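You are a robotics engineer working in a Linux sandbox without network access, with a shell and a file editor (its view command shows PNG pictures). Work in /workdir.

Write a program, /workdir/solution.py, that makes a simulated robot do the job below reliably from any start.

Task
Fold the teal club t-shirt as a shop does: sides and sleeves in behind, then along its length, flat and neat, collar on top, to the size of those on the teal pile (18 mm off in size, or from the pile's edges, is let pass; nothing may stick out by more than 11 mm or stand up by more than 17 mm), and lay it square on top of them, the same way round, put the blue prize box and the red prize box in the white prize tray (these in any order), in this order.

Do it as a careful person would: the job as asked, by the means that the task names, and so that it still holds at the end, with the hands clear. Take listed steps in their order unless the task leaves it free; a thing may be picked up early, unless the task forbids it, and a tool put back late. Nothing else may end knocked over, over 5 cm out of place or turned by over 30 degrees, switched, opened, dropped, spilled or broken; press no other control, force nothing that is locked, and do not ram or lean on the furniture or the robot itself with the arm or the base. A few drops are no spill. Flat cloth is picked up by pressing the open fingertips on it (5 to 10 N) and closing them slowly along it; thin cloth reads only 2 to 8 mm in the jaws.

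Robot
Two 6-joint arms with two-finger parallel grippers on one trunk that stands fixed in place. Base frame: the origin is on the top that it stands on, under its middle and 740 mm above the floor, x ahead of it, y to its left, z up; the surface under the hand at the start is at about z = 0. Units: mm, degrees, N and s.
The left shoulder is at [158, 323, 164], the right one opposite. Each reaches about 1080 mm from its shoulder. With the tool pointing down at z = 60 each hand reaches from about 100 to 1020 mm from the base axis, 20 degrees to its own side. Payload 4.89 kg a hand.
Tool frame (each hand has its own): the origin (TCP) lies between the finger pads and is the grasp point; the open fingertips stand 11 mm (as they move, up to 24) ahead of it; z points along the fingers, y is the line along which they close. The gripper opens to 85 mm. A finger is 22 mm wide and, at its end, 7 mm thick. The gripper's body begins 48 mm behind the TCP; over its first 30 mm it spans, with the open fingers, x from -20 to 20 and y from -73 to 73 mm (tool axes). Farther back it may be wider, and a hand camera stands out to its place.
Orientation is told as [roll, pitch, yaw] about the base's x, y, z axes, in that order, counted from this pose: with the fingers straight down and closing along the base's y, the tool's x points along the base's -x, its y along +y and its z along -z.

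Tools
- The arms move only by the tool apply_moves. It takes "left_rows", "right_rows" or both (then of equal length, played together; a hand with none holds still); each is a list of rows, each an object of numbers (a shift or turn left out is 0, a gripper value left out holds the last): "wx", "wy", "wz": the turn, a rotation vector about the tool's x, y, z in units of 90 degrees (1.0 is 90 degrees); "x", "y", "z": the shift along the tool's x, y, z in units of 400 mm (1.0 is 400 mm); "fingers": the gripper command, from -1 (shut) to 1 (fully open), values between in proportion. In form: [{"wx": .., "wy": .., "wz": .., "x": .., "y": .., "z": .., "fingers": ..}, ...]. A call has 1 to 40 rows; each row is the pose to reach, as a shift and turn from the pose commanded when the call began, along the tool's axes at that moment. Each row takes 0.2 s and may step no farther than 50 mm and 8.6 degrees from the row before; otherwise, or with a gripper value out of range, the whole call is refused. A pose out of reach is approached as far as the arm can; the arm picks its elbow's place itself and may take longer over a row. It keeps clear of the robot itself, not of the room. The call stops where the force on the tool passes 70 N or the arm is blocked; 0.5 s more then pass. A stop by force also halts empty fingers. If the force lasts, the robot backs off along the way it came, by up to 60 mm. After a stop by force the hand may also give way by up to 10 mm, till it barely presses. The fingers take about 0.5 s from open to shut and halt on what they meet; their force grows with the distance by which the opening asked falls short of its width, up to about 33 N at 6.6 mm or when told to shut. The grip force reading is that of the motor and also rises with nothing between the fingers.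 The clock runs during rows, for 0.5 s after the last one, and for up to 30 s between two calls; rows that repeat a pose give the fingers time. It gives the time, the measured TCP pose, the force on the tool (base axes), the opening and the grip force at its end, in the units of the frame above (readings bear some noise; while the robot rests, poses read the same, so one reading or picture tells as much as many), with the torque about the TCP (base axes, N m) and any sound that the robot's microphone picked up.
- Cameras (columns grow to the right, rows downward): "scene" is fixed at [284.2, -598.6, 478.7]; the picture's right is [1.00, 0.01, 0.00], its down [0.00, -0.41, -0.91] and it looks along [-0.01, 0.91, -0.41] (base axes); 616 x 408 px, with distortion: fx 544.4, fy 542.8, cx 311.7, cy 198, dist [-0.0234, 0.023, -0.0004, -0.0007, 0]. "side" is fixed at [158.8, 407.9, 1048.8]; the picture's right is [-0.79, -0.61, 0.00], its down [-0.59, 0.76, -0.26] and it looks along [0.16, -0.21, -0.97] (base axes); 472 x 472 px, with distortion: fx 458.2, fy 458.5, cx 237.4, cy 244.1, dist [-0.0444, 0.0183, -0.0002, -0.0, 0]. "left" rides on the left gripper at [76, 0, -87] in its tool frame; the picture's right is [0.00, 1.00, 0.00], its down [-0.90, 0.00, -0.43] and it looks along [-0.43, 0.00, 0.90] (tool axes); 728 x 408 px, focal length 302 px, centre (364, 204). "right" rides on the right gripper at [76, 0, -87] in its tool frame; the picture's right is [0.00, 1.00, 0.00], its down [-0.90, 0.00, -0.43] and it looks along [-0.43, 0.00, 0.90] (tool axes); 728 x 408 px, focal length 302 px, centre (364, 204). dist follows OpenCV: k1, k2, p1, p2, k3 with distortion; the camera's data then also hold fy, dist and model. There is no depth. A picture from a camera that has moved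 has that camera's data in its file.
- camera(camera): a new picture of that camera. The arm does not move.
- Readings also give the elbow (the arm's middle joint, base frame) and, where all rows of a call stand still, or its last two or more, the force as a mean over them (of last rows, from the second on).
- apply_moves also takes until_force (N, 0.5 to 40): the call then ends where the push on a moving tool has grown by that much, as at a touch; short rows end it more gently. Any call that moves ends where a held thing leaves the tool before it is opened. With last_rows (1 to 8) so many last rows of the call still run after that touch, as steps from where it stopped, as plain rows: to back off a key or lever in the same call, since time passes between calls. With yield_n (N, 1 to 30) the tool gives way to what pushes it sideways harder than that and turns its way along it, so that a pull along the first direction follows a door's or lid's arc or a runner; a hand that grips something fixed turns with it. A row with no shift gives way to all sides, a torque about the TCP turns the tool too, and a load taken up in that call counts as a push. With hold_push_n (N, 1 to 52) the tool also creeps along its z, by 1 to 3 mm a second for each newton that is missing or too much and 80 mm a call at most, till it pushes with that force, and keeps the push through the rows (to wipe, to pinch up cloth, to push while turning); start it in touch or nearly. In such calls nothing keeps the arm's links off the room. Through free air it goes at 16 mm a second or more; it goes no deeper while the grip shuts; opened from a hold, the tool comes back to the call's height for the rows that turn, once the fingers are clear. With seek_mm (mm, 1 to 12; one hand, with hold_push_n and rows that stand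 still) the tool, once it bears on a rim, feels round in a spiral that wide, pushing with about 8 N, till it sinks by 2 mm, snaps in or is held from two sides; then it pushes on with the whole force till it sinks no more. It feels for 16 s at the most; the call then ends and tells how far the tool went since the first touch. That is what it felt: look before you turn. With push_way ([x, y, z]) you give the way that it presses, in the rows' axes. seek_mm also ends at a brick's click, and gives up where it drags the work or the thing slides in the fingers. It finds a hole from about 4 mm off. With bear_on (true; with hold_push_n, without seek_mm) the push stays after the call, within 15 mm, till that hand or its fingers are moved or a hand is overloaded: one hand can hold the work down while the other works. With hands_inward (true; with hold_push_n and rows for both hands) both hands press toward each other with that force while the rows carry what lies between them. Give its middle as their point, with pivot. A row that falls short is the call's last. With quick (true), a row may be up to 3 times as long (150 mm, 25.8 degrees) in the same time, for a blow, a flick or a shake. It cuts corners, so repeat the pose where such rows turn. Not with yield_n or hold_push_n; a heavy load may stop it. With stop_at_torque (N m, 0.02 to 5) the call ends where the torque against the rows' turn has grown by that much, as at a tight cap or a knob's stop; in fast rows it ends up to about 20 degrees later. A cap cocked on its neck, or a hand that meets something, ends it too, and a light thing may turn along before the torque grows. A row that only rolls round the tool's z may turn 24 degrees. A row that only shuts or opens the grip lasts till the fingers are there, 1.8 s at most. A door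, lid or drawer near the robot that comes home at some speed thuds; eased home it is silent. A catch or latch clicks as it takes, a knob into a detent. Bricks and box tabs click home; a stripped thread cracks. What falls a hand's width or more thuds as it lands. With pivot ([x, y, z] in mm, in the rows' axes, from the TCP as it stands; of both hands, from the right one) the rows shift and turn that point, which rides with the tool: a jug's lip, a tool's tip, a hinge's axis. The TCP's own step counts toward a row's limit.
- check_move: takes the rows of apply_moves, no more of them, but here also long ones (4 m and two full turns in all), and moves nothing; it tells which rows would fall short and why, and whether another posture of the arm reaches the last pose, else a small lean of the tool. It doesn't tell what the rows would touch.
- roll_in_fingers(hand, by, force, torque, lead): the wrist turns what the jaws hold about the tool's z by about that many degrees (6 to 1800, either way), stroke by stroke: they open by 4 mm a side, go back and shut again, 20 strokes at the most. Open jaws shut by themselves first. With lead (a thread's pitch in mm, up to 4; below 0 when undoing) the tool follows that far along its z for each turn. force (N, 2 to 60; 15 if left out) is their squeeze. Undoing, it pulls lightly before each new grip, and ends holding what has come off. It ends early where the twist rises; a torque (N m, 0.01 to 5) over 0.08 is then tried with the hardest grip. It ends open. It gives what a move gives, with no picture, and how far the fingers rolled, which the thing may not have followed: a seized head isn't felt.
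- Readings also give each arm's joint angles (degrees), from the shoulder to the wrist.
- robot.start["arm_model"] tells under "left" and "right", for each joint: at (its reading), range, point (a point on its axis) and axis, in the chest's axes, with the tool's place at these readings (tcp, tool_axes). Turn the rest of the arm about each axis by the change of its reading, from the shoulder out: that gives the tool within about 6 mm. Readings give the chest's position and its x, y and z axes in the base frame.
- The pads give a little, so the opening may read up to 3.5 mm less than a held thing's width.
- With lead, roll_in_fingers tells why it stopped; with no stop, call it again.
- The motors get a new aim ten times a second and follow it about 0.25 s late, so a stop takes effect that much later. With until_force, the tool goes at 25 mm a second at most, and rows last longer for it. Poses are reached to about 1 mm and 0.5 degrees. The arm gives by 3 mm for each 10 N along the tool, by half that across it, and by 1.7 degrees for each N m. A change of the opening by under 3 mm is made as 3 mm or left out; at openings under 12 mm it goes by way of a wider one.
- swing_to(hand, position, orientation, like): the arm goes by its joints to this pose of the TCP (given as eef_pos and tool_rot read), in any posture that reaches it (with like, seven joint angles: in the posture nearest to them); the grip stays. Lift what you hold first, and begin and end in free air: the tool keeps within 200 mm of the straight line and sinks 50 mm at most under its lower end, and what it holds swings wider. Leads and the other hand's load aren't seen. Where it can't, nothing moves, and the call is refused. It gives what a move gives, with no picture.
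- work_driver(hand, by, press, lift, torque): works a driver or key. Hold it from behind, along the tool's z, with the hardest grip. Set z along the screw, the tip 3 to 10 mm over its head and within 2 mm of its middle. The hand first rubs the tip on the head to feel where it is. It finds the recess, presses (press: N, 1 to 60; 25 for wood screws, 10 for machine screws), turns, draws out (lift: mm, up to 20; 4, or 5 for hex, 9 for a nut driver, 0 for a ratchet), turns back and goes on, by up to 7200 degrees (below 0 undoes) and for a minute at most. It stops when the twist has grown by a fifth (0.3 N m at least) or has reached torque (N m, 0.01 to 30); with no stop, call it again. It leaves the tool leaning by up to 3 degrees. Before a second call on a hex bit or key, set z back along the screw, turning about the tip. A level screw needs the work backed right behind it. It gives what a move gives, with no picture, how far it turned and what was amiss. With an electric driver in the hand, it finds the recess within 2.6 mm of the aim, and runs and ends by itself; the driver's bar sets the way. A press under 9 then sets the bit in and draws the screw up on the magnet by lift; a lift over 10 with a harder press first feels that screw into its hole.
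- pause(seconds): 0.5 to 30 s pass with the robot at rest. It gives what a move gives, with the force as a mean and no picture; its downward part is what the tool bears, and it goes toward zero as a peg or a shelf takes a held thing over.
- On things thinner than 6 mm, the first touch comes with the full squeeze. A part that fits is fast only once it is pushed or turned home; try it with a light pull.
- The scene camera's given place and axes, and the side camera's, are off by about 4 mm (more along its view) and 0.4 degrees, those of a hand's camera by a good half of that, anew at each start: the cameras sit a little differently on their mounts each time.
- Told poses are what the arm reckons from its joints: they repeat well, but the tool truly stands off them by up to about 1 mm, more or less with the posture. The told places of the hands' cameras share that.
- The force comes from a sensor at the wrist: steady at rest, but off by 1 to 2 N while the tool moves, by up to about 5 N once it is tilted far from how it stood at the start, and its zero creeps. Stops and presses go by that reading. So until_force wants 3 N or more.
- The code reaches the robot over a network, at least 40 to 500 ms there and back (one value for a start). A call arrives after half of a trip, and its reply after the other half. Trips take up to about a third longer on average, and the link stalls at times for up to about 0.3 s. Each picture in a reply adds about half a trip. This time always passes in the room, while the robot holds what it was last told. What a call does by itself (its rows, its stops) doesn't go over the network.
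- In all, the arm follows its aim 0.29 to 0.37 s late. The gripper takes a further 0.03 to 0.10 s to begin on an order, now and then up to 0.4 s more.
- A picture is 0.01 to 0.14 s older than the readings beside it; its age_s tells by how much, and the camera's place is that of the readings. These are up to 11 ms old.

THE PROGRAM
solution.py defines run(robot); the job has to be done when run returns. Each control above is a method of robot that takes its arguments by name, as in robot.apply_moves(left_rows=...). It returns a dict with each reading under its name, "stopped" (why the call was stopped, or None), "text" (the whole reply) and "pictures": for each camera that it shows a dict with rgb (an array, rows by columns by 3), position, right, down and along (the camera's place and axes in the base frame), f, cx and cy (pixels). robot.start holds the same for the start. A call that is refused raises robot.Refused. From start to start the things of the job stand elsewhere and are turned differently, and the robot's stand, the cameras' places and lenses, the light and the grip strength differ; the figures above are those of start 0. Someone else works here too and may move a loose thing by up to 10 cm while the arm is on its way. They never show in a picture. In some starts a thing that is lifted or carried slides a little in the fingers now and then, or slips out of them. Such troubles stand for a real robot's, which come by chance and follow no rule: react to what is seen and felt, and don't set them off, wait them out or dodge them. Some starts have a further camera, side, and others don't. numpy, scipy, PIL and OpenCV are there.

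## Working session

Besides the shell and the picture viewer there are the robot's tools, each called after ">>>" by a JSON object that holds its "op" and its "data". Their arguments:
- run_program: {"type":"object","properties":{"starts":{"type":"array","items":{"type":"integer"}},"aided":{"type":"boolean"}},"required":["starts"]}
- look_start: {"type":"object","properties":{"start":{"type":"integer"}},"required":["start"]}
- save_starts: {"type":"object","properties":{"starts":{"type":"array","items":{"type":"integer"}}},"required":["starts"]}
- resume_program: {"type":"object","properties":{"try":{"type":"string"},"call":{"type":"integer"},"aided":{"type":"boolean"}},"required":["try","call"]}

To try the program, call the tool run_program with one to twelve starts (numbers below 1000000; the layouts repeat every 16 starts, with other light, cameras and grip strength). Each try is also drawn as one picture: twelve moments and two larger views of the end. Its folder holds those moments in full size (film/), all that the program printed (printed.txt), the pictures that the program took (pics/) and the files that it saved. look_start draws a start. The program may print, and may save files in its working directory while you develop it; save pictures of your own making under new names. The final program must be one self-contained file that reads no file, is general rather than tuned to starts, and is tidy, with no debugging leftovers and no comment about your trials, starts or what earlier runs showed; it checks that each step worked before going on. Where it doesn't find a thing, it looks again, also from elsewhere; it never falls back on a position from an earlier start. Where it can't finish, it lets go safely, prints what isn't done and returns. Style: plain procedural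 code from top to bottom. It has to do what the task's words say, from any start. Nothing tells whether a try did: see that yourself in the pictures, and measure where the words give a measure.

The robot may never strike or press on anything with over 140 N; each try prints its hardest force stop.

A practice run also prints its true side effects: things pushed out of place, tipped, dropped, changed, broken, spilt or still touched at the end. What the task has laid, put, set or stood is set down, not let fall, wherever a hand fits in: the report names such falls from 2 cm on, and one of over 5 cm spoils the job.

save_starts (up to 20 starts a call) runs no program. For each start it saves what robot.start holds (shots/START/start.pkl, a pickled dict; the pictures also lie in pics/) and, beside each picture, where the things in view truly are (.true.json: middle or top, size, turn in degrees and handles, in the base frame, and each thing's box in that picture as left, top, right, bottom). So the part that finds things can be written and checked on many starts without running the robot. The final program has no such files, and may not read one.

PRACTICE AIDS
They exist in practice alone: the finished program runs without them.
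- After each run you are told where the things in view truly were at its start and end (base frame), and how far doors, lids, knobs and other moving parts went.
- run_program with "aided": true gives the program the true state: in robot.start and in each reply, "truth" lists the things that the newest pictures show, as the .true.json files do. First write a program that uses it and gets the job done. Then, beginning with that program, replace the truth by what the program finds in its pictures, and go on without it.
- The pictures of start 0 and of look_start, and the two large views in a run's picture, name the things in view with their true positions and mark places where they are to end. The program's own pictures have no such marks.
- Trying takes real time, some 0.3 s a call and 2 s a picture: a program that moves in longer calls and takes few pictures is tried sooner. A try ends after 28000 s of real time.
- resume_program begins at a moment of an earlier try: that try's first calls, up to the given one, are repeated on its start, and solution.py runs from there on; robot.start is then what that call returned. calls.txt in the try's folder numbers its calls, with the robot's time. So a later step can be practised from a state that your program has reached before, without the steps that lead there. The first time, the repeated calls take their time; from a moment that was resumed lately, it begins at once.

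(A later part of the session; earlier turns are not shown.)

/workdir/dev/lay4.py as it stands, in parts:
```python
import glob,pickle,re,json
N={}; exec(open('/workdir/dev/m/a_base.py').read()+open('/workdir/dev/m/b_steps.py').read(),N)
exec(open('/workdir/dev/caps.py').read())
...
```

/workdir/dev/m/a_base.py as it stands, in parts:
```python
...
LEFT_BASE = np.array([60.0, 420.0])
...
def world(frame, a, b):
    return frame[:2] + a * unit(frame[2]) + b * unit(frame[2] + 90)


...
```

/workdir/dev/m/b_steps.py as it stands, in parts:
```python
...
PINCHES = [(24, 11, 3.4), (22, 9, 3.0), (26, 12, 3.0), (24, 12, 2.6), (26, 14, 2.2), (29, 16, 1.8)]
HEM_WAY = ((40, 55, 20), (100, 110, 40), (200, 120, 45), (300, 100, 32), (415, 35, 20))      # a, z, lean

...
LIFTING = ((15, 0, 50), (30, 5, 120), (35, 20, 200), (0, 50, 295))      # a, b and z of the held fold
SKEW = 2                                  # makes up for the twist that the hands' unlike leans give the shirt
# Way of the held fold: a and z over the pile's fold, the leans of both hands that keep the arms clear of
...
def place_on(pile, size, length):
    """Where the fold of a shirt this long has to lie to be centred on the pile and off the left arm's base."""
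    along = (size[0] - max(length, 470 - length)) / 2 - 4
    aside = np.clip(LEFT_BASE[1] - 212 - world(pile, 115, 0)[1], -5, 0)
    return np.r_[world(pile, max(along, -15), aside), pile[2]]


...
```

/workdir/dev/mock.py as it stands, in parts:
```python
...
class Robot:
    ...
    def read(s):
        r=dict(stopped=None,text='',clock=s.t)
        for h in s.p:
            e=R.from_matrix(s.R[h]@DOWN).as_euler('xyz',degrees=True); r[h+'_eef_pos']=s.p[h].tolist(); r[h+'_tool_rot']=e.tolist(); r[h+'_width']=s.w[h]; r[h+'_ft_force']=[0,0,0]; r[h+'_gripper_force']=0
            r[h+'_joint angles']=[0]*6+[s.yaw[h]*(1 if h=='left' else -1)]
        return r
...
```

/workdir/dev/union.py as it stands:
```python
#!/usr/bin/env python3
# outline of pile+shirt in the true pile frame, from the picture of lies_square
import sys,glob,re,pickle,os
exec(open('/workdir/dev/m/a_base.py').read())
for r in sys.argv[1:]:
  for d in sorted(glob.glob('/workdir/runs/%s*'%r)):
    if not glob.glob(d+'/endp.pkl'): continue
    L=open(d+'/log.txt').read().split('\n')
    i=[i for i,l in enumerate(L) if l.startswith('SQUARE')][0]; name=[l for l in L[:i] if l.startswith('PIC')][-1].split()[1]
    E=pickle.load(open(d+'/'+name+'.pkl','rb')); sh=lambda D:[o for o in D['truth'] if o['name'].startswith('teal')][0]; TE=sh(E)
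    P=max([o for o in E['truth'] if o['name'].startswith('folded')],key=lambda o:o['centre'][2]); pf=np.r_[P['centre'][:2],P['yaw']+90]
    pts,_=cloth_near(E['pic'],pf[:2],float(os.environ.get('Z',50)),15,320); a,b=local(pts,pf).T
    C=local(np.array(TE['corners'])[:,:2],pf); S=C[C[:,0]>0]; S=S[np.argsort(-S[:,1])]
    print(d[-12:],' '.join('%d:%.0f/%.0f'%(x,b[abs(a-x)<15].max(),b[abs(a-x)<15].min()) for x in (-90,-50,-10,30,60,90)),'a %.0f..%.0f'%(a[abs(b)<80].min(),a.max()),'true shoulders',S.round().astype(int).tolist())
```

```bash
cd /workdir; for d in runs/035*; do echo "$d $(grep -E '^(PINCH|TIGHT0|HEMW)' $d/log.txt | tr '\n' ' ' | sed 's/PINCH/P/g; s/TIGHT0/T/g')"; done; python3 dev/union.py 035; grep -h PACKET runs/035*/log.txt | head -30
```

```text
runs/035_start188 T [2.7] 6.8 P 24 True [2.7] 6.8 T [4.5] 9.2 P 24 True [4.5] 9.2 T [2.4] 35.8 P 24 True [2.4] 35.8 HEMW 185.19616271377495 T [3.6] 35.9 P 24 True [3.6] 35.9 T [7.5] 23.6 
runs/035_start189 T [4.5] 5.7 P 24 True [3.1] 28.2 T [4.8] 5.2 P 24 True [3.6] 27.6 T [3.9] 5.9 P 24 True [3.1] 23.6 HEMW 192.10788513463098 T [5.3] 7.0 P 24 True [5.3] 7.0 T [8.7] 28.0 
runs/035_start190 T [2.4] 3.0 P 24 True [1.6] 23.5 P 24 False [23.6] 0.0 T [3.6] 4.5 P 22 True [2.8] 24.1 T [2.8] 17.9 P 24 True [2.8] 17.9 HEMW 198.8187495594064 T [4.] 24.1 P 24 True [4.] 24.1 T [8.8] 23.4 
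runs/035_start191 T [3.1] 3.8 P 24 True [3.1] 4.5 T [4.5] 4.2 P 24 True [3.5] 15.3 T [4.5] 2.7 P 24 True [2.1] 10.8 HEMW 204.00863034022638 T [3.8] 22.8 P 24 True [3.8] 22.8 T [8.4] 22.9 
runs/035_start192 T [2.3] 28.0 P 24 True [2.3] 28.0 T [4.7] 4.1 P 24 True [3.9] 28.2 T [2.9] 28.1 P 24 True [2.9] 28.1 HEMW 198.1914518965798 T [4.7] 3.9 P 24 True [3.9] 27.6 T [8.1] 27.2 
runs/035_start193 P 24 False [23.9] 0.0 T [3.2] 4.1 P 22 True [2.4] 23.1 T [4.1] 26.2 P 24 True [4.1] 26.2 T [3.2] 3.8 P 24 True [2.] 25.9 HEMW 202.99876127950517 T [4.1] 25.7 P 24 True [4.1] 25.7 T [6.9] 10.4 
runs/035_start194 T [2.3] 4.7 P 24 True [2.] 26.8 T [3.6] 34.6 P 24 True [3.6] 34.6 T [3.6] 6.7 P 24 True [3.6] 6.7 HEMW 202.087472905692 T [4.] 6.1 P 24 True [4.] 6.1 T [7.2] 28.5 
runs/035_start195 T [3.7] 7.7 P 24 True [3.7] 7.7 P 24 False [23.9] 0.0 T [3.7] 8.2 P 22 True [3.7] 8.2 T [1.9] 42.7 P 24 True [1.9] 42.7 HEMW 196.07403639884586 P 24 False [23.9] 0.1 P 22 False [22.3] 0.1 T [4.] 8.0 P 26 True [4.] 8.0 T [7.8] 26.0 
runs/035_start196 T [3.2] 4.3 P 24 True [2.8] 20.3 T [4.8] 9.0 P 24 True [4.8] 9.0 T [3.2] 4.2 P 24 True [2.1] 32.3 HEMW 195.28901886448443 T [5.3] 6.7 P 24 True [5.3] 6.7 T [7.1] 26.3 
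runs/035_start197 T [3.1] 4.2 P 24 True [1.9] 31.5 T [3.6] 31.7 P 24 True [3.6] 31.7 T [2.9] 5.8 P 24 True [1.7] 22.1 HEMW 208.53933204993157 T [4.1] 29.5 P 24 True [4.1] 29.5 T [7.2] 25.8 
runs/035_start198 T [2.4] 6.4 P 24 True [2.4] 6.4 T [3.6] 39.5 P 24 True [3.6] 39.5 T [2.4] 39.5 P 24 True [2.4] 39.5 HEMW 198.07457502929242 T [3.6] 39.8 P 24 True [3.6] 39.8 T [8.4] 39.1 
runs/035_start199 T [2.4] 28.1 P 24 True [2.4] 28.1 T [4.9] 6.3 P 24 True [4.9] 6.3 T [4.1] 4.1 P 24 True [3.2] 19.8 HEMW 194.89309981154486 T [4.9] 8.2 P 24 True [4.9] 8.2 T [8.9] 22.1 
035_start188 -90:95/-115 -50:97/-117 -10:103/-119 30:106/-119 60:112/-119 90:112/-116 a -132..120 true shoulders [[88, 115], [100, -107]]
035_start189 -90:103/-103 -50:104/-102 -10:111/-101 30:115/-101 60:118/-100 90:119/-99 a -126..124 true shoulders [[106, 119], [110, -101]]
035_start190 -90:101/-98 -50:108/-99 -10:109/-101 30:111/-104 60:114/-105 90:114/-105 a -131..128 true shoulders [[94, 109], [109, -96]]
035_start191 -90:103/-108 -50:102/-107 -10:105/-109 30:107/-107 60:107/-109 90:104/-109 a -125..130 true shoulders [[103, 102], [102, -104]]
035_start192 -90:104/-107 -50:104/-109 -10:105/-111 30:105/-112 60:106/-112 90:106/-109 a -128..125 true shoulders [[110, 98], [94, -107]]
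035_start193 -90:102/-107 -50:107/-109 -10:115/-108 30:129/-107 60:134/-106 90:110/-104 a -131..129 true shoulders [[66, 136], [117, -100]]
035_start194 -90:100/-106 -50:103/-106 -10:105/-106 30:104/-106 60:111/-103 90:105/-102 a -127..128 true shoulders [[97, 99], [116, -91]]
035_start195 -90:90/-113 -50:95/-113 -10:99/-114 30:98/-112 60:109/-110 90:101/-108 a -125..130 true shoulders [[108, 94], [118, -102]]
035_start196 -90:93/-113 -50:96/-113 -10:97/-112 30:99/-111 60:98/-110 90:97/-110 a -130..116 true shoulders [[93, 95], [97, -110]]
035_start197 -90:95/-110 -50:99/-113 -10:101/-114 30:105/-113 60:105/-111 90:105/-108 a -134..116 true shoulders [[99, 105], [90, -106]]
035_start198 -90:93/-108 -50:97/-109 -10:104/-109 30:110/-107 60:110/-106 90:101/-103 a -130..121 true shoulders [[103, 85], [97, -96]]
035_start199 -90:103/-107 -50:102/-112 -10:103/-116 30:107/-114 60:107/-116 90:108/-115 a -125..132 true shoulders [[110, 102], [106, -115]]
PACKET [436.82473569 657.84803982  -2.11798254] 217.35214770615408 203.31886524877552
PACKET [576.24448644 303.93243762 126.7194141 ] 226.44143463580423 204.00099222258154
PACKET [457.9701099  624.90406173  -5.06496099] 220.20602275415376 202.84523166819892
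PACKET [567.08895914 299.82150179 121.21090507] 233.05236879459076 202.68968215473106
PACKET [418.68108364 647.47809653  -2.68533207] 232.78347562758972 197.73825267024307
PACKET [585.38768059 318.93468236 130.45283225] 243.31752923637953 201.8312685743142
PACKET [ 4.65587888e+02  6.16382238e+02 -5.73528895e-01] 215.86457059464968 200.1628032445118
PACKET [587.73293187 308.09638246 128.59340522] 231.55895643634443 200.61107387276311
PACKET [455.02580006 619.83940611  -0.89837604] 213.25674766591675 206.50554567188027
PACKET [595.18186976 317.26458992 131.96202392] 224.68358328985383 207.54156206436124
PACKET [419.91394421 631.83375878  -2.60399255] 236.1662947972943 202.1611647358479
PACKET [509.29166311 285.50507147 107.24318845] 252.7293709485816 205.79817855937608
PACKET [4.73544318e+02 6.25552390e+02 4.75991577e-01] 224.51949171000314 196.54326036031443
PACKET [581.69424865 303.85792511 128.12894942] 239.06505033438128 200.15807515520598
PACKET [487.69704812 641.22840489  -3.24736823] 226.26729356026345 195.732845928512
PACKET [582.75715777 318.21000406 127.27404842] 238.90560677646346 198.90629623342605
PACKET [449.27477158 637.49775172  -3.66524985] 223.6271769213646 206.05784854027794
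PACKET [528.06791617 295.92991771 113.508609  ] 228.75165119472533 208.1051663164145
PACKET [420.94928872 646.60375661  -5.39786458] 215.23487919816148 201.51731072199874
PACKET [583.79029535 302.76900021 127.64241764] 223.6358307042219 203.85508838294075
PACKET [464.88311198 648.93271181   0.86952853] 209.85788289930395 196.20247553133186
PACKET [599.05938853 313.99245788 133.34921918] 221.1541887488273 197.05689604233518
PACKET [409.36163774 655.07637266  -3.6799225 ] 227.50608118268153 203.00248751039624
PACKET [582.99689803 302.38791881 126.97035722] 239.19165468462265 205.6849318972923
```

```bash
cd /workdir; END=endp N="e1p" C=3 python3 dev/endv.py 035
```

```text
035_start188 top 74.0 centre [-16.  -5.] 52.0 corners [(-125, 85, 57), (-121, -108, 58), (100, -107, 45), (88, 115, 48)] own [(102, 78, 48), (105, -57, 50), (15, 46, 50), (15, -44, 59), (110, -16, 44)]
035_start189 top 76.0 centre [-6.  4.] 53.0 corners [(-114, -101, 62), (110, -101, 49), (106, 119, 43), (-112, 98, 59)] own [(114, 98, 48), (103, -50, 48), (30, 50, 48), (39, -40, 66), (117, -9, 42)]
035_start190 top 73.0 centre [-10.   2.] 52.0 corners [(-128, 91, 52), (-117, -93, 57), (109, -96, 55), (94, 109, 54)] own [(97, 83, 52), (103, -57, 46), (42, 55, 53), (27, -44, 56), (116, 7, 43)]
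035_start191 top 71.0 centre [-10.  -1.] 54.0 corners [(-117, -101, 58), (102, -104, 48), (103, 102, 55), (-118, 93, 48)] own [(112, 54, 50), (102, -35, 51), (22, 45, 52), (26, -40, 62), (113, -10, 46)]
035_start192 top 73.0 centre [-13.  -1.] 52.0 corners [(-118, -99, 57), (94, -107, 48), (110, 98, 44), (-117, 96, 56)] own [(112, 47, 51), (112, -54, 53), (24, 46, 52), (9, -46, 56), (108, -8, 49)]
035_start193 top 72.0 centre [-15.   3.] 52.0 corners [(-126, 95, 61), (-125, -96, 46), (117, -100, 40), (66, 136, 42)] own [(66, 136, 42), (87, -30, 47), (40, 49, 53), (22, -39, 64), (117, 0, 43)]
035_start194 top 74.0 centre [-11.   1.] 52.0 corners [(-120, 94, 55), (-113, -100, 53), (116, -91, 66), (97, 99, 56)] own [(91, 90, 44), (110, -42, 48), (32, 54, 58), (7, -43, 57), (116, -2, 43)]
035_start195 top 72.0 centre [-10.  -6.] 52.0 corners [(-117, 83, 55), (-121, -110, 57), (118, -102, 40), (108, 94, 50)] own [(90, 76, 45), (95, -50, 49), (13, 51, 51), (39, -54, 59), (123, -18, 41)]
035_start196 top 72.0 centre [-18.  -5.] 53.0 corners [(-121, 92, 54), (-126, -100, 55), (97, -110, 46), (93, 95, 59)] own [(104, 48, 47), (99, -74, 50), (5, 46, 51), (16, -51, 58), (105, -17, 43)]
035_start197 top 72.0 centre [-22.  -4.] 52.0 corners [(-124, 89, 59), (-126, -111, 48), (90, -106, 49), (99, 105, 59)] own [(108, 68, 49), (106, -52, 54), (-18, 51, 52), (7, -54, 61), (100, -23, 56)]
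035_start198 top 74.0 centre [-20.  -1.] 53.0 corners [(-124, 94, 54), (-125, -98, 52), (97, -96, 54), (103, 85, 51)] own [(107, 44, 52), (109, -30, 49), (6, 58, 51), (3, -41, 59), (99, -1, 56)]
035_start199 top 72.0 centre [-8. -4.] 52.0 corners [(-110, 98, 57), (-125, -95, 50), (106, -115, 46), (110, 102, 56)] own [(116, 74, 47), (100, -54, 49), (29, 43, 48), (27, -44, 58), (120, -20, 42)]
```

View /workdir/v/t.png

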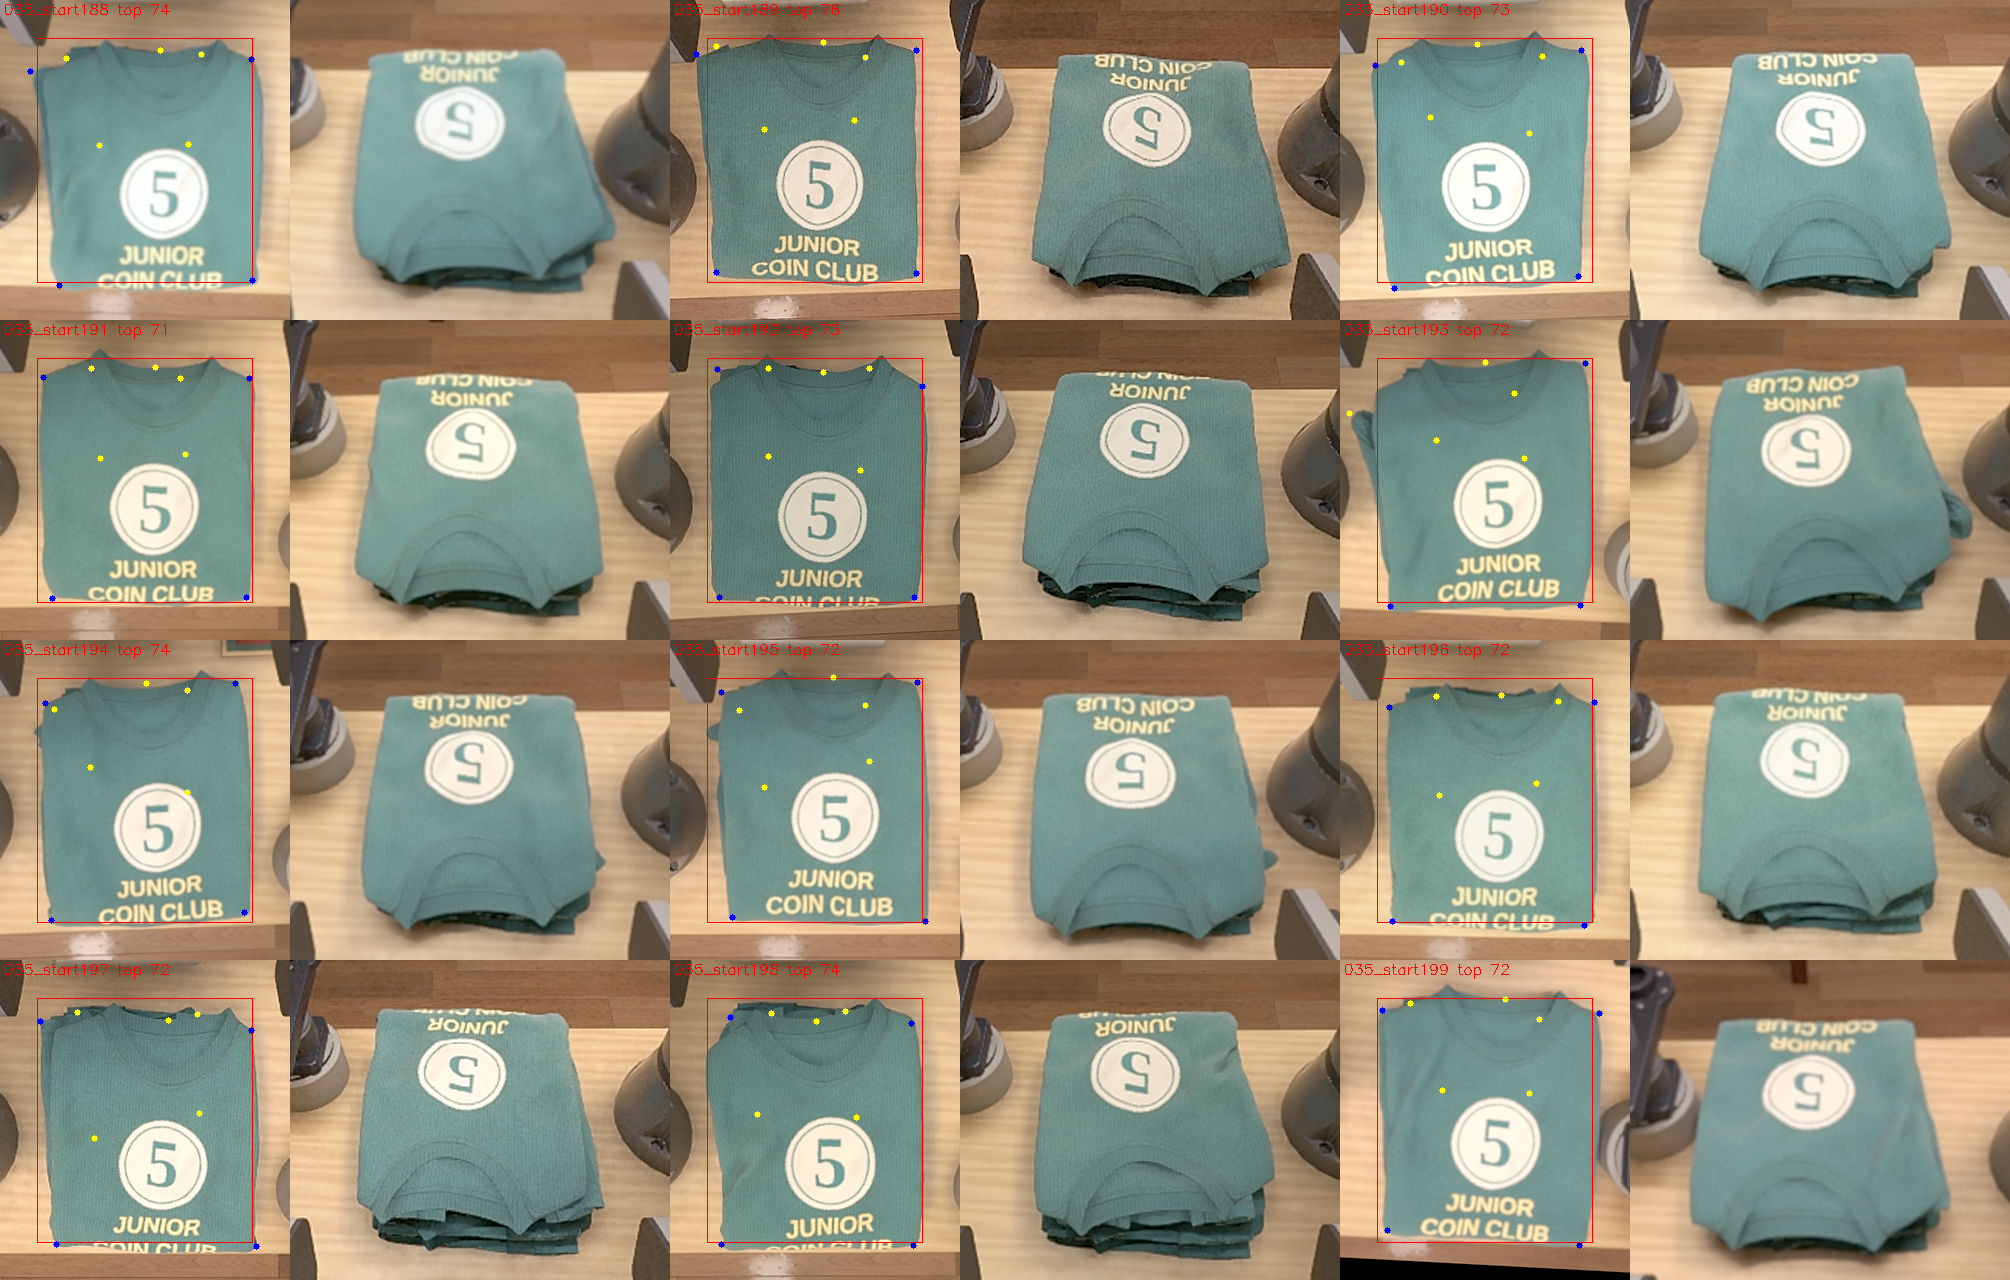

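```bash
cd /workdir; for d in runs/035* runs/033*; do echo "$d $(grep -E '^(PILE)' $d/log.txt | cut -c1-260)"; done; cat dev/skew.py
```

```text
runs/035_start188 PILE (array([-34.21623586, 211.05809445,   2.25680733]), np.float64(234.68195660306026), np.float64(207.37597179162066)) ([82.0, 218.0, 31.0], -88.0, array([-116.4,   -2.9]), np.float64(0.3))
runs/035_start189 PILE (array([-26.96228637, 209.78574871,  -1.7991383 ]), np.float64(231.4589766065997), np.float64(206.2877195186556)) ([86.0, 206.0, 31.0], -92.0, array([-113. ,   -0.2]), np.float64(0.2))
runs/035_start190 PILE (array([-32.27494797, 209.98458783,  -2.00409752]), np.float64(238.4341032184903), np.float64(208.62755530055315)) ([86.0, 206.0, 31.0], -92.0, array([-1.183e+02, -1.000e-01]), np.float64(-0.0))
runs/035_start191 PILE (array([-32.70717994, 198.91020039,  -0.52889835]), np.float64(232.27171607201413), np.float64(207.60964715376141)) ([79.0, 199.0, 31.0], -90.0, array([-1.117e+02, -1.000e-01]), np.float64(-0.5))
runs/035_start192 PILE (array([-30.71663655, 206.8363399 ,  -3.81977552]), np.float64(235.5896296029599), np.float64(207.8836320265856)) ([84.0, 201.0, 31.0], -93.0, array([-114.9,   -0.2]), np.float64(-0.8))
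runs/035_start193 PILE (array([-25.7343585 , 183.28157289,   2.68370859]), np.float64(231.14185219433284), np.float64(206.88545046422036)) ([87.0, 190.0, 31.0], -87.0, array([-112.9,   -0.8]), np.float64(-0.3))
runs/035_start194 PILE (array([-34.08207038, 196.27391937,  -2.08858903]), np.float64(231.93635150248704), np.float64(206.6991314454393)) ([80.0, 193.0, 31.0], -92.0, array([-114.1,   -0.7]), np.float64(-0.1))
runs/035_start195 PILE (array([-2.21006204e+01,  2.13314096e+02,  1.72969762e-01]), np.float64(229.31911170147336), np.float64(205.5013128819353)) ([89.0, 215.0, 31.0], -90.0, array([-111.1,   -1.7]), np.float64(0.2))
runs/035_start196 PILE (array([-22.9274048 , 210.5630933 ,   0.86001458]), np.float64(230.9249280461617), np.float64(206.30669465916952)) ([89.0, 214.0, 31.0], -89.0, array([-112. ,   -1.5]), np.float64(-0.1))
runs/035_start197 PILE (array([-26.6935768 , 192.10547584,   0.2566138 ]), np.float64(232.01335227721736), np.float64(207.46109293884098)) ([86.0, 196.0, 31.0], -90.0, array([-112.7,   -3.9]), np.float64(0.3))
runs/035_start198 PILE (array([-2.90615296e+01,  1.99485206e+02, -9.91982807e-02]), np.float64(237.01177184745723), np.float64(209.72213546909202)) ([85.0, 202.0, 31.0], -90.0, array([-114.1,   -2.5]), np.float64(-0.1))
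runs/035_start199 PILE (array([-77.80941278, 171.41231112,   2.75045107]), np.float64(234.10494703419798), np.float64(207.67276964817034)) ([32.0, 177.0, 31.0], -87.0, array([-110. ,    0.2]), np.float64(-0.2))
runs/033_start176 PILE (array([-26.82483752, 206.5883698 ,  -3.48671114]), np.float64(233.06006943339654), np.float64(210.60877288778025)) ([84.0, 201.0, 31.0], -93.0, array([-111. ,   -0.2]), np.float64(-0.5))
runs/033_start177 PILE (array([-29.94730112, 183.20148007,   2.41195459]), np.float64(236.98603074246697), np.float64(207.6578363511457)) ([87.0, 190.0, 31.0], -87.0, array([-117.1,   -0.7]), np.float64(-0.6))
runs/033_start178 PILE (array([-36.36637884, 197.18319986,  -2.13703983]), np.float64(235.67894807851573), np.float64(206.09572611243325)) ([80.0, 193.0, 31.0], -92.0, array([-1.164e+02,  1.000e-01]), np.float64(-0.1))
runs/033_start179 PILE (array([-2.32621004e+01,  2.15267960e+02, -2.09282024e-01]), np.float64(230.14461898231178), np.float64(205.39283941902102)) ([89.0, 215.0, 31.0], -90.0, array([-112.3,    0.3]), np.float64(-0.2))
runs/033_start180 PILE (array([-22.82329166, 211.35818261,   0.92781135]), np.float64(232.95323973626975), np.float64(208.62227851995542)) ([89.0, 214.0, 31.0], -89.0, array([-111.9,   -0.7]), np.float64(-0.1))
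runs/033_start181 PILE (array([-27.02068276, 194.64686743,   0.28567422]), np.float64(234.33873329567277), np.float64(206.71973407366045)) ([86.0, 196.0, 31.0], -90.0, array([-113. ,   -1.4]), np.float64(0.3))
runs/033_start182 PILE (array([-26.03149814, 200.54015438,  -0.302746  ]), np.float64(230.74045215246127), np.float64(208.0506694938762)) ([85.0, 202.0, 31.0], -90.0, array([-111. ,   -1.5]), np.float64(-0.3))
runs/033_start183 PILE (array([-84.78853096, 170.08661993,   2.54940706]), np.float64(239.0318327851406), np.float64(210.20464053809079)) ([32.0, 177.0, 31.0], -87.0, array([-117. ,   -0.8]), np.float64(-0.5))
runs/033_start184 PILE (array([-30.46517591, 213.89089095,   0.45752201]), np.float64(231.98955801848638), np.float64(207.0645357435641)) ([82.0, 216.0, 31.0], -89.0, array([-1.125e+02, -1.000e-01]), np.float64(-0.5))
runs/033_start185 PILE (array([-29.85092374, 204.40609673,   1.42775756]), np.float64(231.4597009716096), np.float64(208.5845615732504)) ([81.0, 209.0, 31.0], -88.0, array([-110.9,   -0.7]), np.float64(-0.6))
runs/033_start186 PILE (array([-35.27954498, 207.63001763,   4.97249859]), np.float64(236.89114139259857), np.float64(206.5725336694592)) ([82.0, 217.0, 31.0], -85.0, array([-117.6,    0.9]), np.float64(-0.0))
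runs/033_start187 PILE (array([-27.91630077, 187.83425806,   4.14261235]), np.float64(231.9778610136924), np.float64(207.03872984180146)) ([85.0, 198.0, 31.0], -86.0, array([-113.4,   -2.3]), np.float64(0.1))
#!/usr/bin/env python3
import sys,glob,re,pickle
exec(open('/workdir/dev/m/a_base.py').read())
rows=[]
for r in sys.argv[1:]:
  for d in sorted(glob.glob('/workdir/runs/%s*'%r)):
    if not glob.glob(d+'/endp.pkl'): continue
    L=open(d+'/log.txt').read().split('\n')
    i=max(i for i,l in enumerate(L) if l.startswith('PACKET')); name=L[i-1].split()[1]
    D=pickle.load(open(d+'/'+name+'.pkl','rb')); sh=lambda D:[o for o in D['truth'] if o['name'].startswith('teal')][0]; T=sh(D)
    pts,_=cloth_near(D['pic'],np.array(T['centre'][:2]),10,15); f,ln,w=packet_frame(pts,123)
    a,b=local(pts,f).T; k=(a<25)&(np.abs(b)<80); sl=np.degrees(np.arctan(np.polyfit(b[k],a[k],1)[0]))
    nb=local(np.array(T['neck'][:2]),f)[1]; k=(a>ln-50)&(a<ln-25); mid=(b[k].max()+b[k].min())/2; wid=np.ptp(b[k])
    E=pickle.load(open(d+'/endp.pkl','rb')); TE=sh(E); P=max([o for o in E['truth'] if o['name'].startswith('folded')],key=lambda o:o['centre'][2]); pf=np.r_[P['centre'][:2],P['yaw']+90]
    C=local(np.array(TE['corners'])[:,:2],pf); n=local(np.array(TE['neck'][:2]),pf); F=C[C[:,0]<0]; F=F[np.argsort(F[:,1])]; S=C[C[:,0]>0]
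    H=sh(pickle.load(open(glob.glob(d+'/p*carry_to_pile.pkl')[0],'rb'))); hn=local(np.array(H['neck'][:2]),pf)
    h=[l for l in L if l.startswith('[') and ' r q=' in l and ' l q=' in l][3]; qs=[eval(x) for x in re.findall(r'q=(\[.*?\])',h)]; hm=local((np.array(qs[0][:2])+qs[1][:2])/2,pf)
    sc=[l for l in L if l.startswith('SCOOP')][0]
    print(d[-12:],'fold slope %5.1f neck in packet %4.0f shoulders mid %4.0f w %.0f | hang neck-hands %4.0f | end neck %4.0f fold %4.0f shoulders %4.0f w %.0f fold slope %4.1f | neck-fold+packet %4.0f'%(sl,nb,mid,wid,hn[1]-hm[1],n[1],F[:,1].mean(),S[:,1].mean(),np.ptp(S[:,1]),np.degrees(np.arctan2(F[1,0]-F[0,0],F[1,1]-F[0,1])),n[1]-F[:,1].mean()+nb),sc)
```

```bash
cd /workdir; grep -n -B12 -A8 'PINCH 24 False' runs/035_start193/log.txt | cut -c1-230 | head -50; python3 dev/union.py 033
```

```text
24-[21] t=44.6 real=68 l q=[412.6, 636.2, 492.4, 15.7, -7.0, -0.3] F=[-0.3, 0.3, 0.4] w=85.3 g=0.0 
25-[22] t=46.2 real=71 l q=[408.6, 636.1, 490.6, 0.3, -9.9, -0.1] F=[-0.1, 0.1, 0.2] w=85.3 g=0.1 
26-PIC p08_overview [23] {'centre': [430.0, 640.0, 2.0], 'top_z': 7.0, 'own_corners': [[167.0, 462.0, 2.0], [173.0, 826.0, 3.0], [561.0, 912.0, 3.0], [553.0, 363.0, 3.0]]}
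27-[24] t=48.4 real=74 l q=[408.4, 636.4, 489.6, -0.2, -9.4, -0.2] F=[-0.2, 0.0, 0.6] w=85.3 g=0.1 
28-PIC p09_overview [25] {'centre': [430.0, 640.0, 2.0], 'top_z': 7.0, 'own_corners': [[167.0, 462.0, 2.0], [173.0, 826.0, 3.0], [561.0, 912.0, 3.0], [553.0, 363.0, 3.0]]}
29-MOUNT {'left': array([2.4619124 , 0.47826293]), 'right': array([ 0.41606875, -1.08247464])} FRAME [172.62452491 643.68904458  -0.98750187] 15:180/-180 60:180/-181 120:180/-181 180:180/-181 240:180/-180 300:236/-235 360:273/-273
30-[26] t=53.5 real=81 l q=[352.7, 583.1, 252.5, 146.0, -1.4, 0.0] F=[-0.4, 0.2, 0.6] w=23.9 g=0.0 
31-[27] t=55.2 real=85 l q=[339.9, 570.2, 199.7, 178.2, -0.3, 0.3] F=[-0.2, -0.6, 0.6] w=23.9 g=0.0 
32-[32] t=59.3 real=103 l q=[197.7, 473.3, 33.2, 177.7, -31.7, 0.5] F=[-0.3, 0.6, 1.3] w=23.9 g=0.0 
33-[33] t=71.8 real=321 l q=[198.1, 473.7, 27.9, 177.7, -31.8, 0.8] F=[-0.2, 2.5, 8.0] w=1.3 g=2.1 
34-[34] t=73.9 real=363 l q=[198.2, 473.7, 28.4, 177.7, -31.8, 0.7] F=[-0.1, 0.6, 2.2] w=23.9 g=0.1 
35-[35] t=75.7 real=380 l q=[196.9, 472.9, 100.6, 177.7, -31.7, 0.8] F=[0.0, 0.4, 0.7] w=23.9 g=0.0 
36:PINCH 24 False [23.9] 0.0
37-[36] t=80.2 real=385 l q=[371.1, 607.5, 418.3, 32.5, -13.6, 0.1] F=[-0.3, 0.4, 0.7] w=85.3 g=0.2 
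38-[37] t=82.3 real=389 l q=[408.4, 636.1, 490.4, -0.0, -9.6, 0.2] F=[-0.2, -0.2, -0.2] w=85.3 g=0.1 
39-PIC p10_overview [38] {'centre': [428.0, 637.0, 2.0], 'top_z': 7.0, 'own_corners': [[171.0, 457.0, 2.0], [169.0, 819.0, 2.0], [556.0, 911.0, 2.0], [553.0, 363.0, 2.0]]}
40-SHAPE [ 1.715e+02  6.367e+02 -1.000e-01] 15:179/-178 60:180/-177 120:180/-178 180:180/-178 240:180/-178 300:236/-234 360:273/-273 420:201/-210 450:156/-158 a -3..492
41-[39] t=87.3 real=396 l q=[352.8, 581.0, 252.7, 147.7, -1.7, -0.0] F=[-0.1, -0.4, 0.1] w=22.4 g=0.0 
42-[40] t=89.0 real=399 l q=[339.7, 570.2, 199.8, 179.9, -0.2, -0.3] F=[0.0, 0.0, 0.5] w=22.4 g=0.0 
43-[44] t=92.0 real=411 l q=[197.0, 469.2, 32.8, 180.0, -24.9, 0.3] F=[0.0, 0.2, 1.6] w=22.4 g=0.1 
44-[45] t=104.5 real=607 l q=[198.0, 470.0, 28.0, 180.1, -24.8, 0.4] F=[1.5, 1.0, 8.1] w=3.2 g=4.1 
033_start176 -90:108/-114 -50:115/-114 -10:120/-114 30:126/-126 60:129/-126 90:122/-122 a -128..136 true shoulders [[106, 115], [122, -93]]
033_start177 -90:101/-112 -50:103/-114 -10:110/-114 30:113/-118 60:113/-120 90:113/-119 a -125..129 true shoulders [[106, 102], [104, -120]]
033_start178 -90:100/-110 -50:102/-113 -10:105/-115 30:109/-117 60:109/-116 90:109/-116 a -124..126 true shoulders [[103, 108], [108, -117]]
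033_start179 -90:103/-112 -50:104/-112 -10:107/-113 30:110/-114 60:110/-114 90:107/-111 a -127..126 true shoulders [[102, 103], [106, -108]]
033_start180 -90:96/-119 -50:106/-119 -10:113/-117 30:116/-115 60:119/-115 90:103/-114 a -131..139 true shoulders [[119, 99], [132, -114]]
033_start181 -90:106/-107 -50:110/-108 -10:113/-108 30:119/-106 60:119/-104 90:118/-102 a -129..134 true shoulders [[101, 116], [122, -94]]
033_start183 -90:99/-113 -50:100/-118 -10:103/-121 30:108/-124 60:109/-124 90:108/-122 a -136..132 true shoulders [[106, 102], [109, -118]]
033_start184 -90:96/-111 -50:100/-110 -10:103/-110 30:109/-110 60:112/-109 90:112/-110 a -125..131 true shoulders [[104, 111], [119, -101]]
033_start185 -90:105/-111 -50:107/-111 -10:112/-108 30:117/-108 60:119/-109 90:120/-108 a -124..130 true shoulders [[109, 111], [115, -100]]
033_start186 -90:102/-108 -50:103/-109 -10:107/-110 30:110/-109 60:114/-111 90:108/-110 a -134..121 true shoulders [[99, 100], [99, -109]]
033_start187 -90:97/-113 -50:100/-114 -10:103/-113 30:105/-111 60:109/-110 90:110/-109 a -127..122 true shoulders [[92, 109], [104, -104]]
```

```bash
cd /workdir; python3 - <<'E'
import re
p='dev/m/b_steps.py'; s=open(p).read()
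s=s.replace("HEM_WAY = ((40, 55, 20), (100, 110, 40), (200, 120, 45), (300, 100, 32), (415, 35, 20)) ","HEM_WAY = ((40, 55, 20), (100, 105, 40), (200, 110, 45), (300, 90, 32), (402, 35, 20)) ")
s=s.replace("SKEW = 2 ","SKEW = 1 ")
s=s.replace("""    along = (size[0] - max(length, 470 - length)) / 2 - 4
    aside = np.clip(LEFT_BASE[1] - 212 - world(pile, 115, 0)[1], -5, 0)
    return np.r_[world(pile, max(along, -15), aside), pile[2]]""","""    along = np.clip((size[0] - length) / 2 - 2, -15, 2)
    aside = np.clip(LEFT_BASE[1] - 208 - world(pile, 115, 0)[1], -2, 2)
    return np.r_[world(pile, along, aside), pile[2]]""")
open(p,'w').write(s)
E
grep -n "HEM_WAY =\|SKEW =" dev/m/b_steps.py; ls runs/035_start193/*.png | tr '\n' ' '; python3 - <<'E'
import glob,cv2,numpy as np
rows=[]
for d in ('193','194','195','191'):
    ims=[]
    fs=sorted(glob.glob('/workdir/runs/035_start%s/p*_top.png'%d))
    for f in fs[-6:-1]:
        im=cv2.imread(f); im=(255*(im/255.)**0.6).astype('u1'); im=cv2.resize(im,None,fx=0.6,fy=0.6,interpolation=cv2.INTER_AREA)
        cv2.putText(im,d+' '+f.split('/')[-1][:3],(3,14),0,0.5,(0,0,255),1); ims.append(im)
    rows.append(np.hstack(ims))
cv2.imwrite('/workdir/v/t.png',np.vstack(rows))
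E
```

```text
75:HEM_WAY = ((40, 55, 20), (100, 105, 40), (200, 110, 45), (300, 90, 32), (402, 35, 20))      # a, z, lean
272:SKEW = 1                                  # makes up for the twist that the hands' unlike leans give the shirt
runs/035_start193/e1.png runs/035_start193/e1p.png runs/035_start193/end.png runs/035_start193/endp.png runs/035_start193/film.png runs/035_start193/hangleft.png runs/035_start193/p01_look_from.png runs/035_start193/p02_look_from.png runs/035_start193/p03_look_from.png runs/035_start193/p04_look_from.png runs/035_start193/p05_overview.png runs/035_start193/p05_top.png runs/035_start193/p06_overview.png runs/035_start193/p06_top.png runs/035_start193/p07_find_shirt.png runs/035_start193/p08_overview.png runs/035_start193/p08_top.png runs/035_start193/p09_overview.png runs/035_start193/p09_top.png runs/035_start193/p10_overview.png runs/035_start193/p10_top.png runs/035_start193/p11_<lambda>.png runs/035_start193/p12_overview.png runs/035_start193/p12_top.png runs/035_start193/p13_<lambda>.png runs/035_start193/p14_overview.png runs/035_start193/p14_top.png runs/035_start193/p15_hem_width.png runs/035_start193/p16_<lambda>.png runs/035_start193/p17_overview.png runs/035_start193/p17_top.png runs/035_start193/p18_<lambda>.png runs/035_start193/p19_overview.png runs/035_start193/p19_top.png runs/035_start193/p20_<lambda>.png runs/035_start193/p21_overview.png runs/035_start193/p21_top.png runs/035_start193/p22_overview.png runs/035_start193/p22_top.png runs/035_start193/p23_overview.png runs/035_start193/p23_top.png runs/035_start193/p24_carry_to_pile.png runs/035_start193/p25_<lambda>.png runs/035_start193/p26_look_from.png runs/035_start193/p27_look_from.png runs/035_start193/p28_look_from.png runs/035_start193/p29_look_from.png runs/035_start193/p30_look_from.png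 runs/035_start193/p31_look_from.png runs/035_start193/p32_take_box.png runs/035_start193/p33_look_from.png runs/035_start193/p34_take_box.png runs/035_start193/p35_look_from.png runs/035_start193/pat.png 
```

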